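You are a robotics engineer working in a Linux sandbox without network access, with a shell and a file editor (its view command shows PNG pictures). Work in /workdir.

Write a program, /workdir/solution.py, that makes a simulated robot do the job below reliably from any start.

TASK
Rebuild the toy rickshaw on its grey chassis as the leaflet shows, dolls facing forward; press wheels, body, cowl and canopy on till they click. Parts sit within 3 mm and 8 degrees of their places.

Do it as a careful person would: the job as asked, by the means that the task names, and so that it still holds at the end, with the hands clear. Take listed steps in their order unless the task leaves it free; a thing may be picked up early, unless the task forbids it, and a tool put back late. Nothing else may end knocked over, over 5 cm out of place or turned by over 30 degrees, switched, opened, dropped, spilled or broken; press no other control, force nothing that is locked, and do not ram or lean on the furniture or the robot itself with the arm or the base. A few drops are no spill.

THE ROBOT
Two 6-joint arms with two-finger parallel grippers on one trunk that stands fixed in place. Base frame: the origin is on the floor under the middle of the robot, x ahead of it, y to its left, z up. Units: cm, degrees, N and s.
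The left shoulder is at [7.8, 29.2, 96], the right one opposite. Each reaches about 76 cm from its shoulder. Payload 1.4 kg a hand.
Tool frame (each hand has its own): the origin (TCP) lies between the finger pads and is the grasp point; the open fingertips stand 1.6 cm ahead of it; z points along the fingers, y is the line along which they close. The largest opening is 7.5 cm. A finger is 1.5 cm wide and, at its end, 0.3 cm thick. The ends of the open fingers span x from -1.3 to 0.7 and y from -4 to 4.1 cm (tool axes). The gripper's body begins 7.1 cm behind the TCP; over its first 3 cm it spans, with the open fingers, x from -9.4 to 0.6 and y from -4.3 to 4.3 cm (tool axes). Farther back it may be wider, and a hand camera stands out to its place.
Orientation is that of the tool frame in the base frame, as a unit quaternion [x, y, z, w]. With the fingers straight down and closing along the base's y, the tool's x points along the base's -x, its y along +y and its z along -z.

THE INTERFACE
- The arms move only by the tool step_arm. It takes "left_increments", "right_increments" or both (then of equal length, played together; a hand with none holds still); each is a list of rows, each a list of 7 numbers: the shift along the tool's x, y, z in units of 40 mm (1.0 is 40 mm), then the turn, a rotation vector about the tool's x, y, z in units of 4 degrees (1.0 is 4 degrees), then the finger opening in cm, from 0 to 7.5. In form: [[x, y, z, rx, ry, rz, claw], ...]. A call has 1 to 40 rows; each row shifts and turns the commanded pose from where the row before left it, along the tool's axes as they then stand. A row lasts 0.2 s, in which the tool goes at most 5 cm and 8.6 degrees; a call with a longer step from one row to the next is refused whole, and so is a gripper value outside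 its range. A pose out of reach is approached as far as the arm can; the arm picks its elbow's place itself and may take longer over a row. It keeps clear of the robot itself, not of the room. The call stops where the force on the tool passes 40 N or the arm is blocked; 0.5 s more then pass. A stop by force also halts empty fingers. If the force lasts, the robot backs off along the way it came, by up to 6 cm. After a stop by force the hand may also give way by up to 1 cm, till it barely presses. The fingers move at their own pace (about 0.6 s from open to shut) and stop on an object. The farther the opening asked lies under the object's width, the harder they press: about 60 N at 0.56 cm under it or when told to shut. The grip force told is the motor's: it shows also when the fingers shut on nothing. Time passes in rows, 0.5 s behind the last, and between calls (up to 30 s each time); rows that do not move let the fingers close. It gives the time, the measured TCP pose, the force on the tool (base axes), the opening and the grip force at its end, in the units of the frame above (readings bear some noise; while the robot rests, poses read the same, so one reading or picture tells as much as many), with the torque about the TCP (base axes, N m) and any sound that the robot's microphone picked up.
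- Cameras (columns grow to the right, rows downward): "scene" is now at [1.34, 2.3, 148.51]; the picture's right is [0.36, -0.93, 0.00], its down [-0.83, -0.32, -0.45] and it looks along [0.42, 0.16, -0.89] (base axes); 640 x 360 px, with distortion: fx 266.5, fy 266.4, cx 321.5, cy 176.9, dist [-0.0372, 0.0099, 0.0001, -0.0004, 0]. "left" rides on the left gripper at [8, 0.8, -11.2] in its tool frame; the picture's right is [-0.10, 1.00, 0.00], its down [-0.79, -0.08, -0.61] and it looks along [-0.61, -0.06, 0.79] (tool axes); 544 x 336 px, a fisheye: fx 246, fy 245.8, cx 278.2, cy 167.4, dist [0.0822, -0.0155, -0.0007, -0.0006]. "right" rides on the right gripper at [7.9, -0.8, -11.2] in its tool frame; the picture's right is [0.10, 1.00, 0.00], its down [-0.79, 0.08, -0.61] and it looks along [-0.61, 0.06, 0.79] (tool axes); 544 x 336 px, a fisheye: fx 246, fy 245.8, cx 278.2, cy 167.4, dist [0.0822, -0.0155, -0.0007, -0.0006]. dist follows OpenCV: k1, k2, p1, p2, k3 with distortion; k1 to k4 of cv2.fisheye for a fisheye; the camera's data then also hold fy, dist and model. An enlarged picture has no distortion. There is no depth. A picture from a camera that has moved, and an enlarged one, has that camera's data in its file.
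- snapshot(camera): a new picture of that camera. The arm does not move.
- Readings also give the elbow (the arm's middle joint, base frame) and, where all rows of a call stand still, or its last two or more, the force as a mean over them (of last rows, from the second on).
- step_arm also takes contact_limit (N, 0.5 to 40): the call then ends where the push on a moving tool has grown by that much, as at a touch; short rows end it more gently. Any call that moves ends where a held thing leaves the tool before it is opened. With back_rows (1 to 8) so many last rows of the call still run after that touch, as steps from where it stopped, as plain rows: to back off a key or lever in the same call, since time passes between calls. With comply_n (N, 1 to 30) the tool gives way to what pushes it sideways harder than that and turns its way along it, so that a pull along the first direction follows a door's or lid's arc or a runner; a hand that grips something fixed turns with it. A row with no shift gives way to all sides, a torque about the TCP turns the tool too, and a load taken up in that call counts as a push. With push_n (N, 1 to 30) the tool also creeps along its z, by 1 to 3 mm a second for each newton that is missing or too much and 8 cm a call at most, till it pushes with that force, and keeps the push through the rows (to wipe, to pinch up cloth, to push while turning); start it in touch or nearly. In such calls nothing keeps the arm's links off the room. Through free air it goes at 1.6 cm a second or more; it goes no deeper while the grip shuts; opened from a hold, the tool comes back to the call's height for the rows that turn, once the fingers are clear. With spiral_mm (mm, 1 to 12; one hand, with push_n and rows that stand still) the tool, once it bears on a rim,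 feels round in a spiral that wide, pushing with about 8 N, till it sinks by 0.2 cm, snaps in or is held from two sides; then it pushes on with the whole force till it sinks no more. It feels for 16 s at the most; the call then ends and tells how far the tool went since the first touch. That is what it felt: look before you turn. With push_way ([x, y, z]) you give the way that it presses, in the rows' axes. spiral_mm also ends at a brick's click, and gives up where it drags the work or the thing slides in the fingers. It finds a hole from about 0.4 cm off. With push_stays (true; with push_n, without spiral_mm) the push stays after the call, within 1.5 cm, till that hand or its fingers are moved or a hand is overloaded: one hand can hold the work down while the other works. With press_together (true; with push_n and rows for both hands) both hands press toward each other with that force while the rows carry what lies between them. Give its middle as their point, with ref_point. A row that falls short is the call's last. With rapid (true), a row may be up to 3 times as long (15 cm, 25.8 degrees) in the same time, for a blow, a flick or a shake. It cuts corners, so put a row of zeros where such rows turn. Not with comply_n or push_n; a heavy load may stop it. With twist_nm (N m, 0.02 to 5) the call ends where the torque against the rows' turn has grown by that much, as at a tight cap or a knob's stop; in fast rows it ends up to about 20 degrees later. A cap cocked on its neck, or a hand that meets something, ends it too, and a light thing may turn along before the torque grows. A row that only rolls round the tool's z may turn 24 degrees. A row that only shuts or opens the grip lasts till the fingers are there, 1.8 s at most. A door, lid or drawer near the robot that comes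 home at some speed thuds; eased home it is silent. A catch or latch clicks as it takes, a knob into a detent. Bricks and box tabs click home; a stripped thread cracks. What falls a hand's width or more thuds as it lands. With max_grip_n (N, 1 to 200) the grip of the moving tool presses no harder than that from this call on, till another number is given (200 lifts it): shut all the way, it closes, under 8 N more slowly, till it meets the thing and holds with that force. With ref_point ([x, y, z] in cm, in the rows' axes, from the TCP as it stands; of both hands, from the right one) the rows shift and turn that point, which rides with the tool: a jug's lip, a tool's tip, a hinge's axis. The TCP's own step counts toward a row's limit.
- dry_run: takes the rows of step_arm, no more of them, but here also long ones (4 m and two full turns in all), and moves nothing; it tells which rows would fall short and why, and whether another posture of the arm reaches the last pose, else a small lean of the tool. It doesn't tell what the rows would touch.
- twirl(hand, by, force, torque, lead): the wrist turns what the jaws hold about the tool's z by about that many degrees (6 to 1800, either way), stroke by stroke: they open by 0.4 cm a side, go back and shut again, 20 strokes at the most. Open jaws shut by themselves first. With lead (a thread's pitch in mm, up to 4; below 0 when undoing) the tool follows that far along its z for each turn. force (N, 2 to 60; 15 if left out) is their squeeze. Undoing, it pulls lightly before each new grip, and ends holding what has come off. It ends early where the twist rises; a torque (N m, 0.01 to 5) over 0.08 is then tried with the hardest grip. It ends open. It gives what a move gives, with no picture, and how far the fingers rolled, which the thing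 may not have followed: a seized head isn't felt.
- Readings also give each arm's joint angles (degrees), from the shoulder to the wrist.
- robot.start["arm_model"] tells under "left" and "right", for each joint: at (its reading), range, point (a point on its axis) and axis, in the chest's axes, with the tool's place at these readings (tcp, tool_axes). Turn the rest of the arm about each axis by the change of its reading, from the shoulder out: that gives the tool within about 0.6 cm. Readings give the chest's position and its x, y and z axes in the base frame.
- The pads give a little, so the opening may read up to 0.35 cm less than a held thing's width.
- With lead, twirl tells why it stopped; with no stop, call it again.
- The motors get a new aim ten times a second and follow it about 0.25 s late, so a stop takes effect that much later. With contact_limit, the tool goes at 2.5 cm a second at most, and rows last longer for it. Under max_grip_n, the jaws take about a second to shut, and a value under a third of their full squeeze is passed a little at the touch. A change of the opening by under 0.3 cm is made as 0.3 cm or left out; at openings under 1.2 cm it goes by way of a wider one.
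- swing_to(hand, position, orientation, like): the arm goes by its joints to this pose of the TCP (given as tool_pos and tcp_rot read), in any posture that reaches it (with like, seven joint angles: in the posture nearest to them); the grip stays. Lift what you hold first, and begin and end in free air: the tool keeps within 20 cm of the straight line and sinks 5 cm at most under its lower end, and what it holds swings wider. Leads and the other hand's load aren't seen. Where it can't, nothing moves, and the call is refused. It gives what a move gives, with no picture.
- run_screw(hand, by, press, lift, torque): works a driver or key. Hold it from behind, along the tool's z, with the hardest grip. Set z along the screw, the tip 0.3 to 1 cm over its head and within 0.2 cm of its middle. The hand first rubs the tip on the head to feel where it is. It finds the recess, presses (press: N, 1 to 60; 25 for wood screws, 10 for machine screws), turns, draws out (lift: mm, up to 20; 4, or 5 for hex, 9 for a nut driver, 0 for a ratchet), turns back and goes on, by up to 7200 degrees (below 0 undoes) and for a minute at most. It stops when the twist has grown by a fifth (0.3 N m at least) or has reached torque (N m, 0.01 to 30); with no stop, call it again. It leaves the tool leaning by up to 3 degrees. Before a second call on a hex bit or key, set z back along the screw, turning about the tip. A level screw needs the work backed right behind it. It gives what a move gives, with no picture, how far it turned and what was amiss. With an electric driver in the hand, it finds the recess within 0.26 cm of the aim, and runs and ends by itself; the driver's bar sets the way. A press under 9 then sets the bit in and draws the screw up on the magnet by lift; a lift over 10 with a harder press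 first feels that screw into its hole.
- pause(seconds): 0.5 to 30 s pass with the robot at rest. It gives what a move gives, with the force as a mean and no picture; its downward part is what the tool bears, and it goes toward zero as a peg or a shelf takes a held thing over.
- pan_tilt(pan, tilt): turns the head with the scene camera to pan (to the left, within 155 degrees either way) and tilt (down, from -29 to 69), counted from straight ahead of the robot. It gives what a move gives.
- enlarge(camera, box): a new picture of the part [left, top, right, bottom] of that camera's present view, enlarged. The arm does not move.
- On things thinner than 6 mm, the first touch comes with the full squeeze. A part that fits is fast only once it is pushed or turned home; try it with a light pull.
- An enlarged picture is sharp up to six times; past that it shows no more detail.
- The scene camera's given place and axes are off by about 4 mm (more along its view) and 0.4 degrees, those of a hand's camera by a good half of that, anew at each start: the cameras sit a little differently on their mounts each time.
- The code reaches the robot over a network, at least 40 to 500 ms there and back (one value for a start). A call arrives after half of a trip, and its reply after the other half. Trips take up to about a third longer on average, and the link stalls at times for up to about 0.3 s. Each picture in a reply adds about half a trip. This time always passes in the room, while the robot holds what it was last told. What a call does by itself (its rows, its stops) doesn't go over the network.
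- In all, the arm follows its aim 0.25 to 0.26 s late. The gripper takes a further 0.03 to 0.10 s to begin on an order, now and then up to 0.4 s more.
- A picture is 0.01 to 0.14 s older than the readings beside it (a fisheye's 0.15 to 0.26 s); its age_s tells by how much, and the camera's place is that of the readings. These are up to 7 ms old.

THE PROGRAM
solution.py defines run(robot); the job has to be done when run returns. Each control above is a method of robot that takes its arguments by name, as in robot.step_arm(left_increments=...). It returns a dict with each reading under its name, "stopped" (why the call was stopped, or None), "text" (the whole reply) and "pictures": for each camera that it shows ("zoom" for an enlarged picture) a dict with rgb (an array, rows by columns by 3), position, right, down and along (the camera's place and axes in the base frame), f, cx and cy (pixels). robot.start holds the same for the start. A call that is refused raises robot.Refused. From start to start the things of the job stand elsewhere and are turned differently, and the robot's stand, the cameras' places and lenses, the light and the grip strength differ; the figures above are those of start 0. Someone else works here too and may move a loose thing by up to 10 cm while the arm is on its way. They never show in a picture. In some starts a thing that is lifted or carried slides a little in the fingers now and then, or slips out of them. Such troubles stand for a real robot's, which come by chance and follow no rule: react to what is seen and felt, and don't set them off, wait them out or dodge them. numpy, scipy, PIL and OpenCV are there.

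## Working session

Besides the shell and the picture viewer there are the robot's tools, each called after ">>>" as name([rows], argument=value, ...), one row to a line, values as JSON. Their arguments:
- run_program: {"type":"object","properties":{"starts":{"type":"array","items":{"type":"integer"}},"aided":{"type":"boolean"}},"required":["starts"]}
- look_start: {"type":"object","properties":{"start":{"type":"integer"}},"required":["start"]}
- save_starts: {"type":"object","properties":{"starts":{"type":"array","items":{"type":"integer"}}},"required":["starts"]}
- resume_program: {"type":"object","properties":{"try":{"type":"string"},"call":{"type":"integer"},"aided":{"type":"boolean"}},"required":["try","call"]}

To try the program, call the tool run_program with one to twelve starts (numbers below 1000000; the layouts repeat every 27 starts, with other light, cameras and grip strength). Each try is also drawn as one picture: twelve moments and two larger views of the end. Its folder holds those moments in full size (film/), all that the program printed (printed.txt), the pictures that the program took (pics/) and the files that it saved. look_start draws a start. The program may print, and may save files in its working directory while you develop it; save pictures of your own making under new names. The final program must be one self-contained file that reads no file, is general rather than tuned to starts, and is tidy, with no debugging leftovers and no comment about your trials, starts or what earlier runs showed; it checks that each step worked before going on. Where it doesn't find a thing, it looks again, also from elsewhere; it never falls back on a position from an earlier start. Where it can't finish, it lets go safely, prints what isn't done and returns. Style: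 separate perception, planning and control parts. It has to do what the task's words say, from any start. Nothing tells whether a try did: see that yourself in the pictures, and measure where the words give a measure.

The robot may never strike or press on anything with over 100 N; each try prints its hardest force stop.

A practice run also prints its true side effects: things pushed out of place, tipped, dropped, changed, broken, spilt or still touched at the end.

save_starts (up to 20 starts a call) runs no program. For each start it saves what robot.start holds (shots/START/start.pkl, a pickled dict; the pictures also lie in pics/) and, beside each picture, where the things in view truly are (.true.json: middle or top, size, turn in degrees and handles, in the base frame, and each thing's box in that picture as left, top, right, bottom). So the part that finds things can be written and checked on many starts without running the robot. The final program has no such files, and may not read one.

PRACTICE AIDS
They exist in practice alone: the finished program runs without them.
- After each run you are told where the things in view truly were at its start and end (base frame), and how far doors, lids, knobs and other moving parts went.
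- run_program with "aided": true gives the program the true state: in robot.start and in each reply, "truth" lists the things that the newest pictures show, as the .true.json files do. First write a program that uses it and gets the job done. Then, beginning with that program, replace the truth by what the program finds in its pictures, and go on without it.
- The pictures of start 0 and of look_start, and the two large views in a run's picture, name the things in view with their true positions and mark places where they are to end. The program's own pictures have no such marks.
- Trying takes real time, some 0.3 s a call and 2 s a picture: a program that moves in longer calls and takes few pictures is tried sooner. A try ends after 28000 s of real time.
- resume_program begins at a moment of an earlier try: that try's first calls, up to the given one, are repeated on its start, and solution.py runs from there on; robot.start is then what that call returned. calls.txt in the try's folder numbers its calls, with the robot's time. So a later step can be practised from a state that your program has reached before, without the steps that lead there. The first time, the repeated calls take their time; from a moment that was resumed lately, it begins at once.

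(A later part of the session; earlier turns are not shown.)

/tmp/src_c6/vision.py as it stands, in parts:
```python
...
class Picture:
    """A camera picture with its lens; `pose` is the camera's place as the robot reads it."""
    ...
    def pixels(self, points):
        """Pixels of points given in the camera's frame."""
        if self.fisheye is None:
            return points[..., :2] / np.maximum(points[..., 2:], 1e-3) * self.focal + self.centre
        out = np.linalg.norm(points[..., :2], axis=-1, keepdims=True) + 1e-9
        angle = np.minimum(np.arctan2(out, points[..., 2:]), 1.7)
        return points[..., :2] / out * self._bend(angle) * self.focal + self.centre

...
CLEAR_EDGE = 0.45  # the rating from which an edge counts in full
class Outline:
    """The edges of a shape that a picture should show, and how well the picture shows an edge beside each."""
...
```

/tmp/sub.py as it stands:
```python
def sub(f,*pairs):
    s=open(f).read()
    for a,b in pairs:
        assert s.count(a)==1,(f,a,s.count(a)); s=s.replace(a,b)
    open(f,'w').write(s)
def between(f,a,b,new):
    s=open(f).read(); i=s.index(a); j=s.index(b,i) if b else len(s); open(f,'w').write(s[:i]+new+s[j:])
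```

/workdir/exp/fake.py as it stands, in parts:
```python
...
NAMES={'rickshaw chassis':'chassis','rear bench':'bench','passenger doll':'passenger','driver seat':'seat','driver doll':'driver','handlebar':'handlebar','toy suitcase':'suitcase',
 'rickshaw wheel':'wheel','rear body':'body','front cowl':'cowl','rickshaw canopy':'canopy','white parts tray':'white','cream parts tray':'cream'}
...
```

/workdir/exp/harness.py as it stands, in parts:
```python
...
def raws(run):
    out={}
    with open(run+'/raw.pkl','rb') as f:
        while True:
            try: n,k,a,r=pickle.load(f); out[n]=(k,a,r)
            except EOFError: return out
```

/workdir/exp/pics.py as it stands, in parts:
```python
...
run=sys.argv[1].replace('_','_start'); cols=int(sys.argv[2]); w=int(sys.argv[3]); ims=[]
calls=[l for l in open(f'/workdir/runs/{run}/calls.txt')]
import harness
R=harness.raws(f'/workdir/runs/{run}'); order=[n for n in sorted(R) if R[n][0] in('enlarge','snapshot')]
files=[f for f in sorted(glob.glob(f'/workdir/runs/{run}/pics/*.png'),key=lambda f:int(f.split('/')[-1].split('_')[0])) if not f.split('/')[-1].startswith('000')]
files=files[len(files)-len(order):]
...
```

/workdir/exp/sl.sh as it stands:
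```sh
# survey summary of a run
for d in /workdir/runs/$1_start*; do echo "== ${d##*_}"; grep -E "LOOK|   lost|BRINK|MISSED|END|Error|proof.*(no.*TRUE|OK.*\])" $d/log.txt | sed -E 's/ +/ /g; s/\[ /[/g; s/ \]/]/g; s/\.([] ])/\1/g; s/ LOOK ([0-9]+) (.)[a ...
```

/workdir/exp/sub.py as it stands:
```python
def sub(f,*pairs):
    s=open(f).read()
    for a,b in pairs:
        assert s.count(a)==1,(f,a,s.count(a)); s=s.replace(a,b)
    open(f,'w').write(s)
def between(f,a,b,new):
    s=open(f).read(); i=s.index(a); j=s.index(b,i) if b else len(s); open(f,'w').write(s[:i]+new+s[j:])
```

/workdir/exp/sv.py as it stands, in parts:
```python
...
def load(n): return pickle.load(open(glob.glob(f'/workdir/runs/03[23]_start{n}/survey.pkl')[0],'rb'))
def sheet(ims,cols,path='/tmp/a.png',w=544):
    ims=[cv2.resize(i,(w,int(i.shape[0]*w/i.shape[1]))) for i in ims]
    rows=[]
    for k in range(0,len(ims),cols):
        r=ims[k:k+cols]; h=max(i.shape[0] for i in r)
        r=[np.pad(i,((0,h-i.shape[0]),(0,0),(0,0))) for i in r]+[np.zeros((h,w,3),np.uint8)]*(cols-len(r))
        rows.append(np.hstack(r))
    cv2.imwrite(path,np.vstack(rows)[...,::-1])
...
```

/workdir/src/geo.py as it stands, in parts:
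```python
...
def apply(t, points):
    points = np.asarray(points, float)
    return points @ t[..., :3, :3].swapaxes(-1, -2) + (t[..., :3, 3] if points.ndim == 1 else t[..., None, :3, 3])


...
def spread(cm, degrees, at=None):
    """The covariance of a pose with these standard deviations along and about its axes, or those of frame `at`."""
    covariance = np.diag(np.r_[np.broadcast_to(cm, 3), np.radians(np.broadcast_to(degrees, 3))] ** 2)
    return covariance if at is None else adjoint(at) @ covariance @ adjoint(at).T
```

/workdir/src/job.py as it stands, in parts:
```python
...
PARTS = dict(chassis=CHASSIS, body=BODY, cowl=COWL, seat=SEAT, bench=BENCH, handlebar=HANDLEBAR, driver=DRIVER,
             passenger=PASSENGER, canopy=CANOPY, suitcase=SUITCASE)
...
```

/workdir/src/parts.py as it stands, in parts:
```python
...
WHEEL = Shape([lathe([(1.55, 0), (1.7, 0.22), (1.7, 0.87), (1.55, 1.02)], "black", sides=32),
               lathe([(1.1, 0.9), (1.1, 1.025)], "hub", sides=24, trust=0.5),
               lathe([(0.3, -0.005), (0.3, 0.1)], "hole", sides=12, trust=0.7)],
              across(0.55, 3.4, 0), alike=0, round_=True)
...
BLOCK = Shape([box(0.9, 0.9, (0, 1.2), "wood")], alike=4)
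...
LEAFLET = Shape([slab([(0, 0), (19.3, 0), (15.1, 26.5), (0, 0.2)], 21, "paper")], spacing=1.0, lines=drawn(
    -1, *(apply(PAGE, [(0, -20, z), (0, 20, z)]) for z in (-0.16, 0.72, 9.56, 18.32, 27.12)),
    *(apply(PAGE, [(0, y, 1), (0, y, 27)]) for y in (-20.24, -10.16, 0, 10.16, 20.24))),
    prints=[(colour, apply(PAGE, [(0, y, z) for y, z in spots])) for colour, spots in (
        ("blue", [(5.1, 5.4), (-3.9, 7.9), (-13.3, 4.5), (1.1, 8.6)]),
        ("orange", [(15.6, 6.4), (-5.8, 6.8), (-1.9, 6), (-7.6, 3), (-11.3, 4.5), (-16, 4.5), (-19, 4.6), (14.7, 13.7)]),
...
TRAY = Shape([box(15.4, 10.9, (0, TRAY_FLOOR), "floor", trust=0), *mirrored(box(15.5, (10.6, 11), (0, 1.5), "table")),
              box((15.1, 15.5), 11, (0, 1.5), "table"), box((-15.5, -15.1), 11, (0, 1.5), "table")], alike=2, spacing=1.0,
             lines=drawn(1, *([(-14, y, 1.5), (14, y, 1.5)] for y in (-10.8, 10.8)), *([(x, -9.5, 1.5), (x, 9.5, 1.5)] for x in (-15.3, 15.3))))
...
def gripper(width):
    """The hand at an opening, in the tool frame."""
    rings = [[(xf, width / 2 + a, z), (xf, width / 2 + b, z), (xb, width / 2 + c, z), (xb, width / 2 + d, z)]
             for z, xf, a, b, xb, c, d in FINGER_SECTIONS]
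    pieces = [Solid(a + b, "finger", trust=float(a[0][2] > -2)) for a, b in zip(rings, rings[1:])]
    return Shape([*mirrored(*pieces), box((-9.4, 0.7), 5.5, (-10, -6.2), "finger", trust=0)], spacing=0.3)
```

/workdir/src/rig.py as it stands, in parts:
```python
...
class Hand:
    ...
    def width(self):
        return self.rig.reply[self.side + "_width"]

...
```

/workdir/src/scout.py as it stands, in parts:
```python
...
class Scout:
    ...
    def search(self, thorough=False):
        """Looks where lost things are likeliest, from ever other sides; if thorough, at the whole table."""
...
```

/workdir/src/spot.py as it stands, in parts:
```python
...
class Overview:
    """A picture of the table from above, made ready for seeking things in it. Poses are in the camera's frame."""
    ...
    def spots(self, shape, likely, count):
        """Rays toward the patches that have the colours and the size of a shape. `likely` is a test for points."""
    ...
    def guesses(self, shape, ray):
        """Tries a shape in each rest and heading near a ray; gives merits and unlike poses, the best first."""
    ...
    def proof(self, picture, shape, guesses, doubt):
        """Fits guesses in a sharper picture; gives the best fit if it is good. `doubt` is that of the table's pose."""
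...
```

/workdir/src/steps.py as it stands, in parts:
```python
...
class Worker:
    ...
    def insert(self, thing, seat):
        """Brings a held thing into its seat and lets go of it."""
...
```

```bash
cd /workdir; cat src/shapes.py; cat exp/sv.py; L=1500 bash exp/sl.sh 035; ls runs/035_start6 | head -20
```

```text
import functools
import numpy as np
from scipy.spatial import ConvexHull
from geo import *

COLOURS = dict(
    table=(195, 190, 180), floor=(195, 190, 180), paper=(200, 195, 180), grey=(120, 118, 118), black=(32, 32, 32), finger=(38, 38, 38), hole=(10, 10, 10),
    steel=(120, 120, 120), lead=(75, 73, 73), red=(150, 35, 32), brown=(88, 48, 28), orange=(205, 110, 25),
    blue=(42, 65, 135), strap=(175, 170, 165), green=(40, 80, 40), pink=(140, 65, 80), skin=(140, 90, 55),
    hair=(38, 32, 28), yellow=(170, 130, 15), lamp=(150, 145, 125), wood=(140, 105, 60), hub=(105, 105, 105))


class Solid:
    """A convex piece of one colour: the hull of some points, swollen by a rounding radius."""

    def __init__(self, points, colour, radius=0.0, trust=1.0):
        self.points, self.colour, self.radius, self.trust = np.asarray(points, float), colour, radius, trust

    def moved(self, t):
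        return Solid(apply(t, self.points), self.colour, self.radius, self.trust)


def box(x, y, z, colour, radius=0.0, trust=1.0):
    spans = [(-s, s) if np.isscalar(s) else sorted(s) for s in (x, y, z)]
    x, y, z = [(low + radius, high - radius) for low, high in spans]
    return Solid([(a, b, c) for a in x for b in y for c in z], colour, radius, trust)


def slab(outline, y, colour, radius=0.0, trust=1.0):
    """An outline in the x-z plane, drawn out along y."""
    return Solid([(a, b, c) for a, c in outline for b in ((-y, y) if np.isscalar(y) else y)], colour, radius, trust)


def lathe(profile, colour, at=(0, 0, 0), axis="z", sides=20, trust=1.0):
    """A profile of (radius, height) pairs, turned about an axis."""
    angles = np.arange(sides) * 2 * np.pi / sides
    swell = 1 + (1 - np.cos(np.pi / sides)) * 0.6
    points = np.array([(r * swell * np.cos(a), r * swell * np.sin(a), h) for r, h in profile for a in angles])
    order = dict(x=[2, 0, 1], y=[1, 2, 0], z=[0, 1, 2])[axis]
    return Solid(points[:, order] + at, colour, trust=trust)


def mirrored(*solids):
    return [*solids, *(s.moved(np.diag([1.0, -1, 1, 1])) for s in solids)]


def drawn(sign, *strokes):
    """Bright (1) or dark (-1) lines between pairs of ends, as points along them and their directions."""
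    parts = [np.linspace(a, b, int(norm(np.subtract(b, a)) / 1.5)) for a, b in strokes]
    return sign, np.float32(np.vstack(parts)), np.float32(np.vstack([unit(np.gradient(part, axis=0)) for part in parts]))


class Shape:
    """Solids made ready for sight tests (face planes) and for fitting (points along the edges).
    `alike` tells in how many ways it can be turned about z with no change to be seen (0: in any way);
    `pinches` are (middle, axis, width, cost) of the places where two fingers can hold it;
    a pale thing is known by its thin `lines`, and by its `prints`: for some colours, the points that have it."""

    def __init__(self, solids, pinches=(), alike=1, round_=False, spacing=0.2, lines=None, prints=()):
        self.solids, self.pinches, self.alike, self.round = solids, pinches, alike, round_
        self.lines, self.prints = lines, prints
        self.hulls = [ConvexHull(solid.points) for solid in solids]
        planes, starts, rows = [], [], []
        for index, (solid, hull) in enumerate(zip(solids, self.hulls)):
            faces = hull.equations
            if solid.radius > 0.05:
                bevels = (faces[:, None] + faces[hull.neighbors]).reshape(-1, 4)
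                faces = np.vstack([faces, bevels / norm(bevels[:, :3])[:, None]])
            faces = faces[np.unique(faces.round(4), axis=0, return_index=True)[1]]
            starts.append(sum(map(len, planes)))
            planes.append(faces - [0, 0, 0, solid.radius])
            if solid.trust > 0:
                rows += [(*row, index) for row in self._edge_points(hull, spacing)]
        self.planes, self.starts = np.vstack(planes).astype(np.float32), np.array(starts)
        rows = np.array(rows).reshape(-1, 14)
        self.point, self.tangent, self.face_a, self.face_b = (rows[:, i:i + 3] for i in (0, 3, 6, 9))
        self.length, self.owner = rows[:, 12], rows[:, 13].astype(int)
        self.radius = np.array([s.radius for s in solids])[self.owner]
        self.trust = np.array([s.trust for s in solids])[self.owner]
        self.sharp = (np.sum(self.face_a * self.face_b, 1) < 0.65) & (self.radius < 0.04)
        self.colours = np.array([COLOURS[s.colour] for s in solids], float)
        self.unseen = np.array([s.colour == "floor" for s in solids])
        for out, along in ((self.face_a, self.face_b), (self.face_b, self.face_a)):
            beyond = self._heights(self.point + 0.06 * out - 0.03 * along)
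            same = np.all(self.colours[:, None] == self.colours[self.owner], 2)
            self.sharp &= ~np.any((beyond < 0) & same, 0)
        corners = np.vstack([s.points + s.radius * way for s in solids for way in (*np.eye(3), *-np.eye(3))])
        self.corners = corners[ConvexHull(corners).vertices]
        self.low, self.high = corners.min(0), corners.max(0)
        self.middle, self.reach = (self.low + self.high) / 2, norm(self.high - self.low) / 2

    @staticmethod
    def _edge_points(hull, spacing):
        for face, neighbours in enumerate(hull.neighbors):
            for corner, other in enumerate(neighbours):
                a, b = hull.equations[face, :3], hull.equations[other, :3]
                if other < face or a @ b > 0.9999:
                    continue
                start, end = hull.points[np.delete(hull.simplices[face], corner)]
                length = norm(end - start)
                count = max(1, int(round(length / spacing)))
                for s in (np.arange(count) + 0.5) / count:
                    yield (*(start + s * (end - start)), *((end - start) / length), *a, *b, length / count)

    def joined(self, other, t):
        return Shape([*self.solids, *(solid.moved(t) for solid in other.solids)], self.pinches)

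    def nearest_alike(self, t, other):
        """Of the poses in which the shape looks as it does in `t`, the one that is nearest to another."""
        poses = t @ turn("z", np.arange(0, 360, 360 / (self.alike or 360)))
        return poses[angle_between(poses, other).argmin()]

    def cast(self, origin, rays):
        """Distance along each unit ray to the first solid that it meets (inf if none), and that solid."""
        depth, solid = np.full(len(rays), np.inf), np.zeros(len(rays), int)
        to_middle = self.middle - origin
        along = rays @ to_middle
        near = np.flatnonzero(to_middle @ to_middle - along ** 2 < self.reach ** 2)
        if len(near):
            height = (self.planes[:, :3] @ origin + self.planes[:, 3]).astype(np.float32)[:, None]
            slope = self.planes[:, :3] @ rays[near].T.astype(np.float32)
            slope[slope == 0] = 1e-9
            crossing = -height / slope
            enter = np.maximum.reduceat(np.where(slope < 0, crossing, 0), self.starts)
            leave = np.minimum.reduceat(np.where(slope > 0, crossing, np.inf), self.starts)
            enter[(enter >= leave) | (enter <= 0) | self.unseen[:, None]] = np.inf
            solid[near] = enter.argmin(0)
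            depth[near] = enter.min(0)
        return depth, solid

    def _heights(self, points):
        return np.maximum.reduceat(self.planes[:, :3] @ points.T.astype(np.float32) + self.planes[:, 3:], self.starts)

    def gap(self, t, spheres, most=2.0):
        """For each set of spheres (x, y, z, radius), at least how far it is from the shape at pose `t`."""
        points, radii = (spheres[..., :3] - t[:3, 3]) @ t[:3, :3], spheres[..., 3]
        gaps = norm(np.maximum(np.abs(points - self.middle) - (self.high - self.middle), 0)) - radii
        near = gaps < most
        if near.any():
            exact = self._heights(points[near]).min(0) - radii[near]
            gaps[near] = np.where(gaps[near] > -radii[near], np.maximum(gaps[near], exact), exact)
        return np.minimum(gaps.min(-1), most)

    def skin(self):
        """Some points of the surface, as spheres."""
        points = np.vstack([self.point[::1 + len(self.point) // 110], self.corners[::1 + len(self.corners) // 40]])
        return np.column_stack([points, np.zeros(len(points))])

    def main_colours(self):
        colours, kinds = np.unique(self.colours, axis=0, return_inverse=True)
        areas = np.bincount(kinds.ravel(), [hull.area for hull in self.hulls])
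        return colours[(areas > 0.2 * areas.max()) & (colours.min(1) < 150)]

    def balance(self):
        """The centre of its weight."""
        return np.average([s.points.mean(0) for s in self.solids], 0, [hull.volume for hull in self.hulls])

    def steadiness(self, down):
        """By how many degrees it can be tipped, lying with this direction down, before it falls."""
        points = (self.corners - self.balance) @ frame_along(down, (0.1, 1, 0.2))
        height = points[:, 2].max()
        feet = points[points[:, 2] > height - 0.04, :2]
        return np.degrees(np.arctan2(-ConvexHull(feet, qhull_options="QJ").equations[:, 2].max(), height)) if len(feet) > 2 else 0.0

    def rests(self):
        """The poses in which it can lie over the origin on the plane z = 0, each with its steadiness."""
        downs = [-UP, UP, (1, 0, 0), (-1, 0, 0)] if self.round else [-UP, *ConvexHull(self.corners).equations[:, :3]]
        found = []
        for steadiness, down in sorted(((self.steadiness(down), down) for down in map(unit, downs)), key=lambda e: -e[0]):
            lying = self.round and down[2] == 0
            if (steadiness > 2.5 or lying) and all(angle_to(down, -t[2, :3]) > 12 for t, _ in found):
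                t = pose(axes=frame_along(-down, (0, 1, 0) if abs(down[1]) < 0.8 else UP).T)
                found.append((shift(*-apply(t, self.middle)[:2], (self.corners @ down).max()) @ t, max(steadiness, 8 * lying)))
        return found
"""dev: survey data"""
import sys,pickle,glob
sys.path.insert(0,'/workdir/src'); sys.path.insert(0,'/workdir/exp')
import numpy as np, cv2
np.set_printoptions(precision=2,suppress=True,linewidth=200)
def load(n): return pickle.load(open(glob.glob(f'/workdir/runs/03[23]_start{n}/survey.pkl')[0],'rb'))
def sheet(ims,cols,path='/tmp/a.png',w=544):
    ims=[cv2.resize(i,(w,int(i.shape[0]*w/i.shape[1]))) for i in ims]
    rows=[]
    for k in range(0,len(ims),cols):
        r=ims[k:k+cols]; h=max(i.shape[0] for i in r)
        r=[np.pad(i,((0,h-i.shape[0]),(0,0),(0,0))) for i in r]+[np.zeros((h,w,3),np.uint8)]*(cols-len(r))
        rows.append(np.hstack(r))
    cv2.imwrite(path,np.vstack(rows)[...,::-1])
if __name__=='__main__':
    v=load(int(sys.argv[1]))
    for d in v[::2]: print(d['side'],d['ok'],d['camera'][:3,3],d['camera'][:3,2],d['data']['rgb'].shape)
    sheet([d['data']['rgb'] for d in v[::2]]+[v[0]['data']['rgb']*0]+[d['data']['rgb'] for d in v[1::2]],3)
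== start0
| 4r(47,-29) chassis body cowl seat bench hb pas canopy w w w w leaflet tray| 19l(47,1) ! 21 canopy no 51/34 50/71 50/46 48/43 TRUE ! 29 hb no 62/59 61/15 58/26 54/16 TRUE body bench hb pas canopy w w w w tray| 33l(48,40) hb canopy w w| 45l(37,56) hb canopy| 56l(34,64) hb canopy| 61l(51,1) ! 66 canopy OK 61/91 55/61 55/53 51/25 TRUE ! 67 hb no 66/68 59/38 59/53 55/26 TRUE hb| 71l(48,56) hb| 82r(36,-21) ! 89 OK 61/81 58/84 51/79 51/77 [39 -14 75] hb| 91l(55,35) hb| 101r(50,-2) ! 110 OK 51/78 48/78 39/67 39/67 [39 -14 75]| 113l(37,18) ! 121 hb no 62/25 57/33 57/51 56/33 TRUE 121 l hb MISSED 123 l MISSED ! 124 hb no 62/32 57/28 57/51 56/36 TRUE hb| 130r(37,18) hb BRINKS 20.5/0.0 20.1/-0.5| 142r(48,-9) ! 144 canopy OK 58/65 57/82 55/53 53/50 TRUE ! 149 hb no 65/69 59/21 58/26 58/17 TRUE hb| 155l(45,43) hb| 165r(53,-17) ! 171 hb no 62/71 56/53 55/25 54/32 TRUE ! 172 hb no 50/42 37/16 TRUE hb| 178l(50,65) hb| 187l(33,4) ! 191 hb no 62/54 61/33 59/27 54/15 TRUE hb| 196l(37,30) hb| 210r(50,-16) hb| 224r(29,-29) hb| 234r(49,-5) ! 240 OK 60/76 57/77 49/68 49/66 [38 -14 75]END 249 354.8 199
 COMPARE 249 map [ 0.1 0.5 -0.1] 0.6 LOST
== start1
| 4l(47,29) ! 17 driver OK 31/81 31/79 30/84 29/78 [61 20 76] chassis cowl seat hb pas canopy suitcase leaflet tray| 22r(47,-29) ! 26 canopy OK 60/69 57/86 54/52 48/42 TRUE ! 30 pas OK 37/73 37/80 37/83 36/88 [53 -27 76] ! 32 OK 65/74 62/79 51/68 51/68 [48 -30 75] chassis| 34r(60,-38) 40 r MISSED chassis| 45l(41,41) chassis| 53l(69,14) ! 60 driver OK 32/80 32/73 32/84 31/80 [63 21 77] ! 63 chassis no 38/29 37/33 30/25 TRUE chassis| 65r(59,-29) ! 74 chassis no 51/79 49/21 TRUE chassis| 81r(39,-10) ! 86 pas OK 31/89 30/83 30/87 29/78 [54 -25 77]| 90l(51,3) ! 105 hb no 57/32 50/26 50/64 47/32 TRUE| 109r(51,3) BRINKS 31.2/1.5 31.2/0.5END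 125 178.9 114
 COMPARE 125 map [-1.2 -0.6 -0.1] -1.4 driver [10.7 48.3 0. ] y-115 t0; passenger [-10.7 -48.3 0. ] y116 t0; LOST block
== start11
| 4l(47,29) ! 15 driver OK 43/82 43/82 43/87 41/80 [52 26 76] cowl seat hb pas canopy suitcase leaflet tray| 20r(47,-31) ! 21 canopy OK 51/94 50/91 45/34 44/45 TRUE ! 25 pas OK 34/89 33/85 33/80 32/78 [34 -24 76] seat| 29r(35,-11)| 38l(41,8)| 50r(41,8) BRINKS 19.8/0.0 20.6/1.0END 72 125.5 64
 COMPARE 72 map [ 0. -0.9 -0.1] -1.4 driver [18.1 50.9 0. ] y-4 t0; passenger [-18.3 -50.9 0. ] y5 t0; canopy [ 0. 0. -0.] y180 t0; LOST block
== start12
| 4l(47,29) ! 17 driver OK 41/88 40/75 39/84 38/77 [55 31 76] chassis cowl seat hb pas canopy suitcase leaflet tray| 22l(39,49) chassis cowl seat hb pas canopy suitcase leaflet tray| 35r(47,-29) ! 37 canopy OK 56/89 54/82 52/53 52/63 TRUE ! 41 pas OK 29/94 29/82 29/86 27/80 [45 -14 76] ! 42 hb no 67/72 55/54 54/17 52/29 TRUE hb tray| 47l(57,29) ! 52 driver OK 33/86 32/79 30/77 30/83 [55 31 76] hb tray| 57r(34,-10) ! 58 chassis OK 81/89 77/69 76/90 75/69 [51 13 75] ! 67 OK 60/76 57/74 49/66 49/66 [42 -18 74] hb tray| 69l(56,51) hb tray| 78r(56,-47) hb tray| 83r(52,-30) ! 87 pas OK 28/93 28/90 26/91 25/88 [45 -14 76] ! 89 OK 58/59 55/59 50/69 50/74 [42 -18 75] ! 90 hb no 63/37 57/42 54/63 54/60 TRUE hb tray| 94r(53,-30) ! 98 OK 57/61 54/44 53/75 53/74 [42 -18 75] hb tray| 103l(55,49) hb tray| 113l(46,9) 122 l MISSED tray| 128r(46,8) tray BRINKS 25.4/-0.5 25.6/-2.5| 144l(51,34) tray| 154l(61,54) tray| 159l(41,23) ! 166 driver OK 34/81 33/79 31/77 29/72 [55 31 76] tray| 168r(48,-27)END 188 256.9 155
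 COMPARE 188 map [-0.5 -0. -0.1] 1.1 driver [ 7.9 45.8 0. ] y-131 t0; passenger [ -7.8 -46. -0. ] y135 t0; LOST block
== start14
| 4l(47,29) ! 17 driver OK 33/86 33/91 32/78 31/87 [57 22 77] chassis cowl seat hb pas canopy suitcase leaflet tray| 22r(47,-29) ! 26 canopy OK 63/86 61/80 55/65 53/45 TRUE ! 30 pas OK 43/82 42/89 42/81 42/81 [47 -31 76] ! 31 hb no 54/40 52/26 51/30 TRUE ! 34 OK 57/73 54/73 43/67 43/64 [43 -29 75] chassis hb| 36l(41,45) chassis hb| 52r(37,-18) 58 r MISSED hb| 65r(54,-37) ! 68 pas OK 37/84 37/83 36/86 35/85 [45 -31 76] ! 72 OK 54/75 51/76 42/57 42/57 [41 -29 75] hb| 74r(53,-34) 81 r MISSED ! 82 hb no 50/71 48/20 47/56 44/23 TRUE hb| 88r(52,-34) hb| 99l(56,40) ! 106 driver OK 34/90 33/88 33/83 32/85 [57 23 76] hb| 111r(53,-33) hb| 120l(45,16) hb| 132l(44,0) ! 135 canopy OK 40/81 36/12 35/26 33/21 TRUE| 145r(44,0) BRINKS 25.0/-1.5 25.5/-3.0END 169 221.2 136
 COMPARE 169 map [ 0.1 0.5 -0.1] 1.1 driver [10.3 55. 0. ] y-74 t0; passenger [-10.3 -55.4 0. ] y77 t0; LOST block
== start16
| 4l(47,29) ! 16 driver OK 44/72 44/90 43/66 42/67 [47 23 76] cowl seat hb pas canopy suitcase leaflet tray| 24r(47,-34) ! 25 canopy OK 46/91 46/46 45/92 40/43 TRUE ! 28 hb no 69/71 59/41 49/49 44/19 TRUE seat hb pas| 32r(36,-15) ! 38 pas OK 48/71 47/70 46/76 46/66 [37 -19 76] ! 42 OK 59/84 56/84 45/68 45/68 [38 -22 75] hb| 44l(56,48) hb| 55r(50,-24) ! 57 canopy no 51/65 49/70 45/47 42/37 TRUE ! 62 OK 55/72 52/67 47/71 47/71 [38 -22 75] hb| 67r(50,-24) 75 r MISSED hb| 83l(31,51) hb| 97r(50,-22) ! 103 hb no 65/68 50/40 43/20 43/37 TRUE hb| 108r(34,-4) hb| 120r(49,-23) ! 122 canopy OK 43/80 42/62 38/56 37/36 TRUE hb| 131l(40,8) ! 134 canopy OK 34/86 32/33 29/28 27/27 TRUE hb| 147r(39,8) hb BRINKS 20.4/1.5 20.5/0.5| 166r(43,-20) ! 174 pas OK 44/78 44/79 43/82 42/76 [37 -18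 76]END 185 233.4 139
 COMPARE 185 map [ 0. -0.3 -0.1] -0.6 driver [10.8 43.2 0. ] y-168 t0; passenger [-10.8 -43.3 0. ] y172 t0; LOST block
== start6
| 4r(47,-29) ! 8 canopy OK 48/87 46/83 45/41 44/43 TRUE ! 18 hb no 53/69 51/38 49/60 47/11 TRUE chassis body seat bench hb pas w w w w tray| 22r(37,-10) body bench hb pas w w w w tray| 38l(47,36) body hb| 53l(54,56) hb| 64r(49,-19) hb| 75l(39,26) hb| 86l(32,59) hb| 93r(50,-20) ! 95 canopy OK 62/60 62/75 52/51 49/44 TRUE ! 99 hb no 54/71 50/15 49/51 48/16 TRUE hb| 104r(49,-20) ! 106 canopy no 53/71 51/72 49/55 48/42 TRUE ! 111 hb no 51/61 48/37 48/19 47/39 TRUE hb| 117r(49,-20) ! 125 hb no 49/64 45/51 44/24 43/13 TRUE hb| 129l(37,12) hb| 144r(37,12) hb BRINKS 20.3/1.5 20.0/0.0| 158r(43,-19) ! 164 hb no 51/62 47/47 47/35 45/36 TRUE ! 166 OK 61/76 58/76 48/71 48/71 [39 -20 75] hb| 168l(45,36) hb| 178l(46,58) hb| 187r(49,-2) 193 r MISSED hb| 199r(39,-34) hb| 210r(50,-17) ! 212 canopy no 53/52 51/70 45/52 43/35 TRUE ! 218 hb no 50/59 47/13 46/24 46/29 TRUE hb| 223r(49,-18) hb| 235l(43,25) hb| 245r(50,-17) ! 252 hb no 50/70 44/37 43/21 42/51 TRUE hb| 256l(48,53) hbEND 274 359.3 202
 COMPARE 274 map [ 0.4 -1. -0.1] -1.4 passenger [0. 0. 0.] y3 t0; LOST handlebar block
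== start7
| 4l(47,29) ! 15 w no 45/23 43/20 TRUE ! 16 w no 40/23 40/36 35/97 TRUE ! 18 driver OK 35/83 34/84 34/83 34/81 [56 28 76] chassis cowl seat hb pas canopy suitcase w w leaflet tray| 25l(41,49) chassis cowl seat hb pas canopy suitcase leaflet tray| 38r(47,-29) ! 42 canopy OK 60/75 58/84 50/55 48/44 TRUE ! 46 pas OK 50/78 49/84 49/68 48/74 [40 -24 76] ! 48 OK 61/86 58/86 47/63 47/61 [44 -25 75] chassis| 50r(38,-12)| 59l(43,7) ! 64 driver OK 33/86 33/81 31/76 31/81 [55 28 76]| 67r(43,8) BRINKS 25.8/1.0 26.0/0.5END 89 138.0 76
 COMPARE 89 map [-0.7 -1.3 -0. ] -1.1 handlebar [ 0. -0.6 0. ] y0 t0; driver [15.7 49.6 0. ] y14 t0; passenger [-15.8 -49.8 0. ] y-12 t0; tray [-0.2 -0.4 -0.1] y1 t0; LOST
calls.txt
film
film.png
log.txt
looks.pkl
pics
printed.txt
raw.pkl
solution.py
state_265.pkl
views.pkl
```

```bash
cd /workdir; cat > /tmp/m.py <<'E'
import sys,glob; sys.path.insert(0,'/workdir/exp')
from sv import *
import harness
def pic(run,n):
    run=run.replace('_','_start'); R=harness.raws(f'/workdir/runs/{run}'); order=[k for k in sorted(R) if R[k][0] in('enlarge','snapshot')]
    files=[f for f in sorted(glob.glob(f'/workdir/runs/{run}/pics/*.png'),key=lambda f:int(f.split('/')[-1].split('_')[0])) if not f.split('/')[-1].startswith('000')]
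    files=files[len(files)-len(order):]
    return files[order.index(n)]
if __name__=='__main__':
    ims=[]
    for a in sys.argv[3:]:
        r,n=a.split(':'); im=cv2.imread(pic(r,int(n)))[...,::-1].copy(); w=int(sys.argv[2]); im=cv2.resize(im,(w,w*im.shape[0]//im.shape[1]),interpolation=cv2.INTER_AREA); cv2.putText(im,a,(3,18),0,.6,(255,0,0),2); ims.append(im)
    sheet(ims,int(sys.argv[1]),w=int(sys.argv[2]))
E
cp /tmp/m.py exp/m.py; python exp/m.py 4 330 035_6:18 035_6:99 035_6:125 035_6:218 035_0:29 035_0:67 035_0:149 035_0:191 035_12:42 035_16:28 035_14:31 035_14:82; ls runs/035_start6/pics | head -5; python -c "
import json,glob
f=sorted(glob.glob('/workdir/runs/035_start6/pics/*zoom*.json'))[0]; print(open(f).read()[:600])"
```

```text
000_left.json
000_left.png
000_right.json
000_right.png
000_scene.json
{"position": [21.51, 16.5, 113.57], "right": [0.099, 0.9951, -0.0034], "down": [0.7875, -0.0762, 0.6116], "along": [0.6084, -0.0632, -0.7912], "f": 500.6, "cx": 274.9, "cy": 282.1, "age_s": 0.228}
```

View /tmp/a.png

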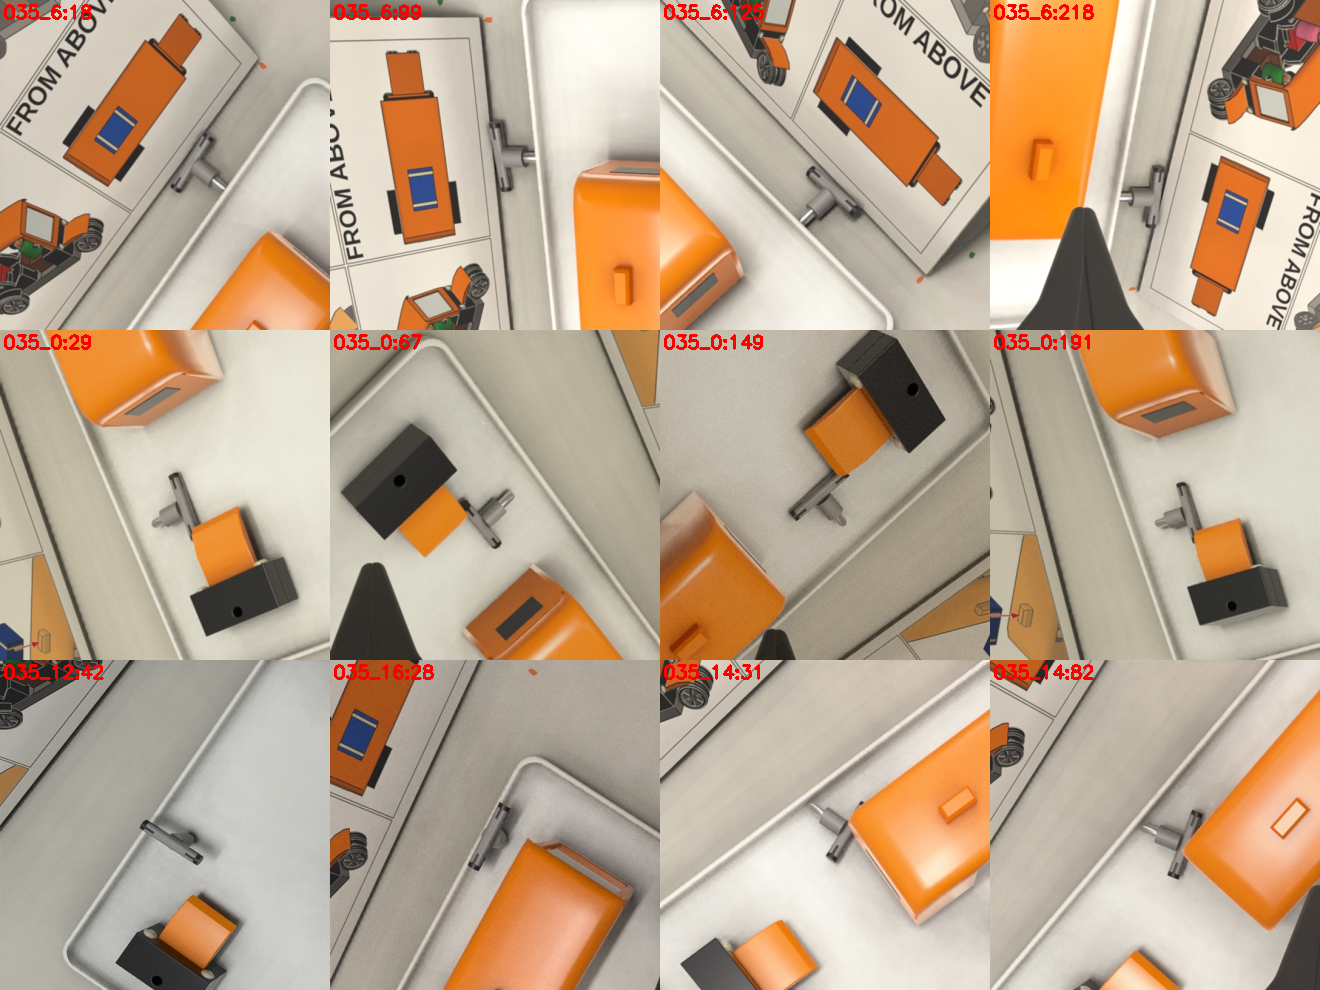

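```bash
cd /workdir; sed -n 1,200p exp/dev.py | head -60; cat > exp/rp.py <<'E'
"""dev: replay of recognitions from a survey run"""
import sys,glob,json,os; sys.path.insert(0,'/workdir/exp')
from sv import *
import harness
from spot import *
from job import PARTS
from parts import *
from fake import NAMES,true_pose
cv2.setNumThreads(1)
SH={**PARTS,'wheel':WHEEL,'tray':TRAY,'leaflet':LEAFLET,'block':BLOCK}
def stream(p):
    out=[]
    with open(p,'rb') as f:
        while True:
            try: out.append(pickle.load(f))
            except EOFError: return out
class Run:
    def __init__(s,run):
        s.d='/workdir/runs/'+run.replace('_','_start'); s.R=harness.raws(s.d); s.order=[k for k in sorted(s.R) if s.R[k][0] in('enlarge','snapshot')]
        f=[f for f in sorted(glob.glob(s.d+'/pics/*.png'),key=lambda f:int(f.split('/')[-1].split('_')[0])) if not f.split('/')[-1].startswith('000')]
        s.files=f[len(f)-len(s.order):]; s.looks=stream(s.d+'/looks.pkl')
    def pic(s,n):
        f=s.files[s.order.index(n)]; d=json.load(open(f[:-3]+'json')); d['rgb']=cv2.imread(f)[...,::-1].copy(); return Picture(d)
    def look(s,n): return [l for l in s.looks if l['n']<=n][-1]
    def placed(s,l,but=()):
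        return [(SH[k] if k in SH else gripper(round(s.R[l['n']][2][k[5:]+'_width'],2)),t) for k,t in l['placed'] if k not in but]
def overlay(pic,sh,t,others=(),w=440,text='',crop=None):
    o=Outline(pic,sh,t,others).search(4); gap=o.place; slack=np.maximum(1.2,0.04*o.scale)[:,None]
    f=np.max(np.minimum(o.rating/CLEAR_EDGE,1)*(np.abs(gap)<slack),1)
    c=pic.pixels(apply(t,sh.middle)); r=crop or 1.25*sh.reach*np.median(o.scale); k=w/(2*r)
    M=np.array([[k,0,w/2-k*c[0]],[0,k,w/2-k*c[1]]]); im=cv2.warpAffine(pic.rgb,M,(w,w),flags=cv2.INTER_CUBIC)
    for p,g in zip(o.pixel,f): cv2.circle(im,tuple(np.rint((M@[*p,1])*16).astype(int).tolist()),20,(int(255*(1-g)),int(255*g),0),-1,cv2.LINE_AA,4)
    cv2.putText(im,text,(3,16),0,.5,(0,0,255),1); return im
E
cat > /tmp/t3.py <<'E'
import sys; sys.path.insert(0,'/workdir/exp')
from rp import *
import spot as P
ims=[]
for a in sys.argv[2:]:
    r,n=a.split(':'); n=int(n); R=Run(r); l=R.look(n); name=sys.argv[1]; sh=SH[name]
    ov=Overview(R.pic(l['n']),l['table'],R.placed(l,[name])); pic=R.pic(n); ray=pic.rays(pic.size/2)
    rays=ov.spots(sh,lambda p:p[:,0]>15,8); ray=rays[np.argmax(rays@ray)]
    fits=[]; bf=best_fit
    P.best_fit=lambda *a:(fits.append(bf(*a)),fits[-1])[1]
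    ov.proof(pic,sh,ov.guesses(sh,ray),spread(.2,.3)); f=max(fits,key=lambda f:f.merit)
    ims.append(overlay(pic,sh,f.pose,ov.known,330,f'{a} {f.agreement:.2f} sur {f.surprise:.1f}'))
sheet(ims,4,w=330)
E
python /tmp/t3.py handlebar 035_6:18 035_6:99 035_6:125 035_6:218 035_0:29 035_0:67 035_0:149 035_0:191 035_12:42 035_16:28 035_14:31 035_14:82
```

```text
import sys,pickle,glob,time
sys.path.insert(0,'/workdir/src')
sys.path.insert(0,"/workdir/exp")
from vision_old import *
np.set_printoptions(precision=2,suppress=True,linewidth=200)
def load(f):
    d=pickle.load(open(f,'rb')); p=Picture(d); p.data=d; p.tag=d.get('tag'); return p
def truth_pose(p,name,shape=None):
    t=[t for t in p.data['truth'] if t['name']==name][0]
    T=shift(*t['centre'])@turn('z',t['yaw'])
    return T if shape is None else T@shift(*-shape.middle)
def draw(p,bodies,scenery=(),k=2,gain=1.0,crop=True,flip=True):
    im=cv2.resize((255*(p.rgb[...,::-1]/255.)**(1/gain)).astype(np.uint8),None,fx=k,fy=k,interpolation=cv2.INTER_CUBIC)
    allp=[]
    for b in bodies:
        o=outline_of(p,b,list(bodies)+[s for s in scenery if s not in bodies],2000)
        if not len(o): continue
        o.search(3); gap,m=o.match(np.zeros(len(o)),1.5); allp.append(o.pixel)
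        for u,g,mm,d in zip(o.pixel,gap,m,o.distinct):
            c=(0,255,0) if (abs(g)<1.2 and mm>0.05) else ((0,0,255) if d else (255,160,0))
            cv2.circle(im,(int(((u[0]+.5)*k-.5)*16),int(((u[1]+.5)*k-.5)*16)),14,c,-1,cv2.LINE_AA,4)
    if crop and allp:
        a=np.vstack(allp); lo=np.maximum(0,(a.min(0)-15)*k).astype(int); hi=((a.max(0)+15)*k).astype(int)
        im=im[lo[1]:hi[1],lo[0]:hi[0]]
    return im[::-1,::-1] if flip else im
def sheet(ims,f='/tmp/a.png',W=1600):
    rows=[[]];w=0
    for im in ims:
        if w+im.shape[1]>W and rows[-1]: rows.append([]); w=0
        rows[-1].append(im); w+=im.shape[1]
    R=[]
    for r in rows:
        H=max(x.shape[0] for x in r); R.append(np.hstack([np.pad(x,((0,H-x.shape[0]),(0,0),(0,0))) for x in r]))
    W=max(r.shape[1] for r in R)
    cv2.imwrite(f,np.vstack([np.pad(r,((0,0),(0,W-r.shape[1]),(0,0))) for r in R]))
def rectify(p,T,ax,val,ur,vr,k=60,gain=1.0):
    """picture mapped on the plane ax=val of frame T with a cm grid"""
    u=np.arange(ur[0],ur[1],1/k); v=np.arange(vr[1],vr[0],-1/k); U,V=np.meshgrid(u,v); C=np.full_like(U,val)
    P=np.stack({'z':(U,V,C),'y':(U,C,V),'x':(C,U,V)}[ax],-1)
    im=p.sample(p.pixels(apply(inv(p.pose)@T,P)),p.rgb)[...,::-1]
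    im=(255*(im/255.)**(1/gain)).astype(np.uint8).copy()
    for a in range(int(np.ceil(ur[0])),int(ur[1])+1):
        x=int(round((a-ur[0])*k)); im[::3,min(x,im.shape[1]-1)]=(255,255,0); cv2.putText(im,str(a),(x+2,12),0,.4,(0,255,255))
    for a in range(int(np.ceil(vr[0])),int(vr[1])+1):
        y=int(round((vr[1]-a)*k)); im[min(y,im.shape[0]-1),::3]=(255,255,0); cv2.putText(im,str(a),(2,y-2),0,.4,(0,255,255))
    return im
def fitcam(p,b,scenery=(),span=1.5,cm=1.,deg=5.):
    """fit the camera pose to a fixed body"""
    sc=[b,*scenery]
    slide(p,b,sc,span,True)
    at=inv(p.pose)@b.pose@shift(*b.shape.middle)
    return adjust([(p,b)],[p],[Tie(None,p,p.pose@at,cm,deg,at)],sc,(0.4,0.25,0.15,0.08,0.04))[0]
def fitparams(make,par,free,pics,T=np.eye(4),iters=4,sig=0.15,slacks=(0.12,0.08,0.05,0.04,0.03,0.03)):
    """refine shape parameters and the cameras; the body stays at T"""
    p0=dict(par)
    for it in range(iters):
        sh=Shape(make(**par),0.12); b=Body(sh,T); n=len(free); N=n+6*len(pics)
        H=np.eye(N)*1e-2; g=np.zeros(N)
        base=make(**par); var=[]
        for k in free:Traceback (most recent call last):
  File "/tmp/t3.py", line 7, in <module>
    ov=Overview(R.pic(l['n']),l['table'],R.placed(l,[name])); pic=R.pic(n); ray=pic.rays(pic.size/2)
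                                         ~~~~~~~~^^^^^^^^^^
  File "/workdir/exp/rp.py", line 26, in placed
    return [(SH[k] if k in SH else gripper(round(s.R[l['n']][2][k[5:]+'_width'],2)),t) for k,t in l['placed'] if k not in but]
                                                 ~~~~~~~~~~~~~~^^^^^^^^^^^^^^^^
KeyError: 'left_width'
```

View /tmp/a.png

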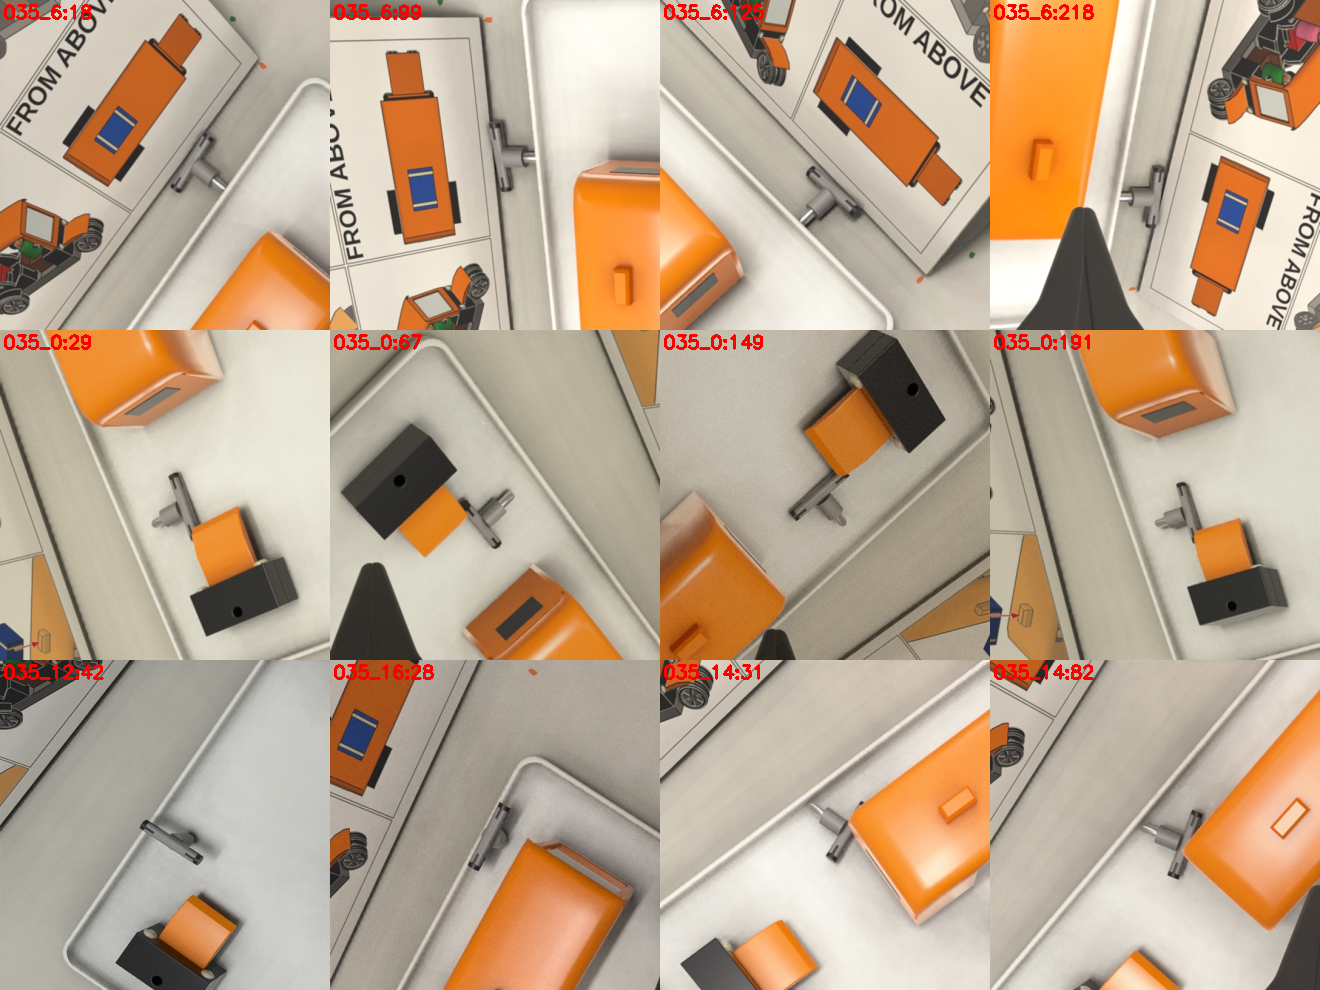

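```bash
cd /workdir; python - <<'E'
exec(open('/workdir/exp/sub.py').read())
sub('/workdir/exp/rp.py',("s.R[l['n']][2][k[5:]+'_width']","s.width(l['n'],k[5:])"),("    def look(s,n)","    def width(s,n,side): return next((s.R[k][2][side+'_width'] for k in range(n,0,-1) if side+'_width' in s.R.get(k,(0,0,{}))[2]),7.5)\n    def look(s,n)"))
E
cp exp/sub.py /tmp/sub.py; python /tmp/t3.py handlebar 035_6:18 035_6:99 035_6:125 035_6:218 035_0:29 035_0:67 035_0:149 035_0:191 035_12:42 035_16:28 035_14:31 035_14:82 && echo ok
```

```text
ok
```

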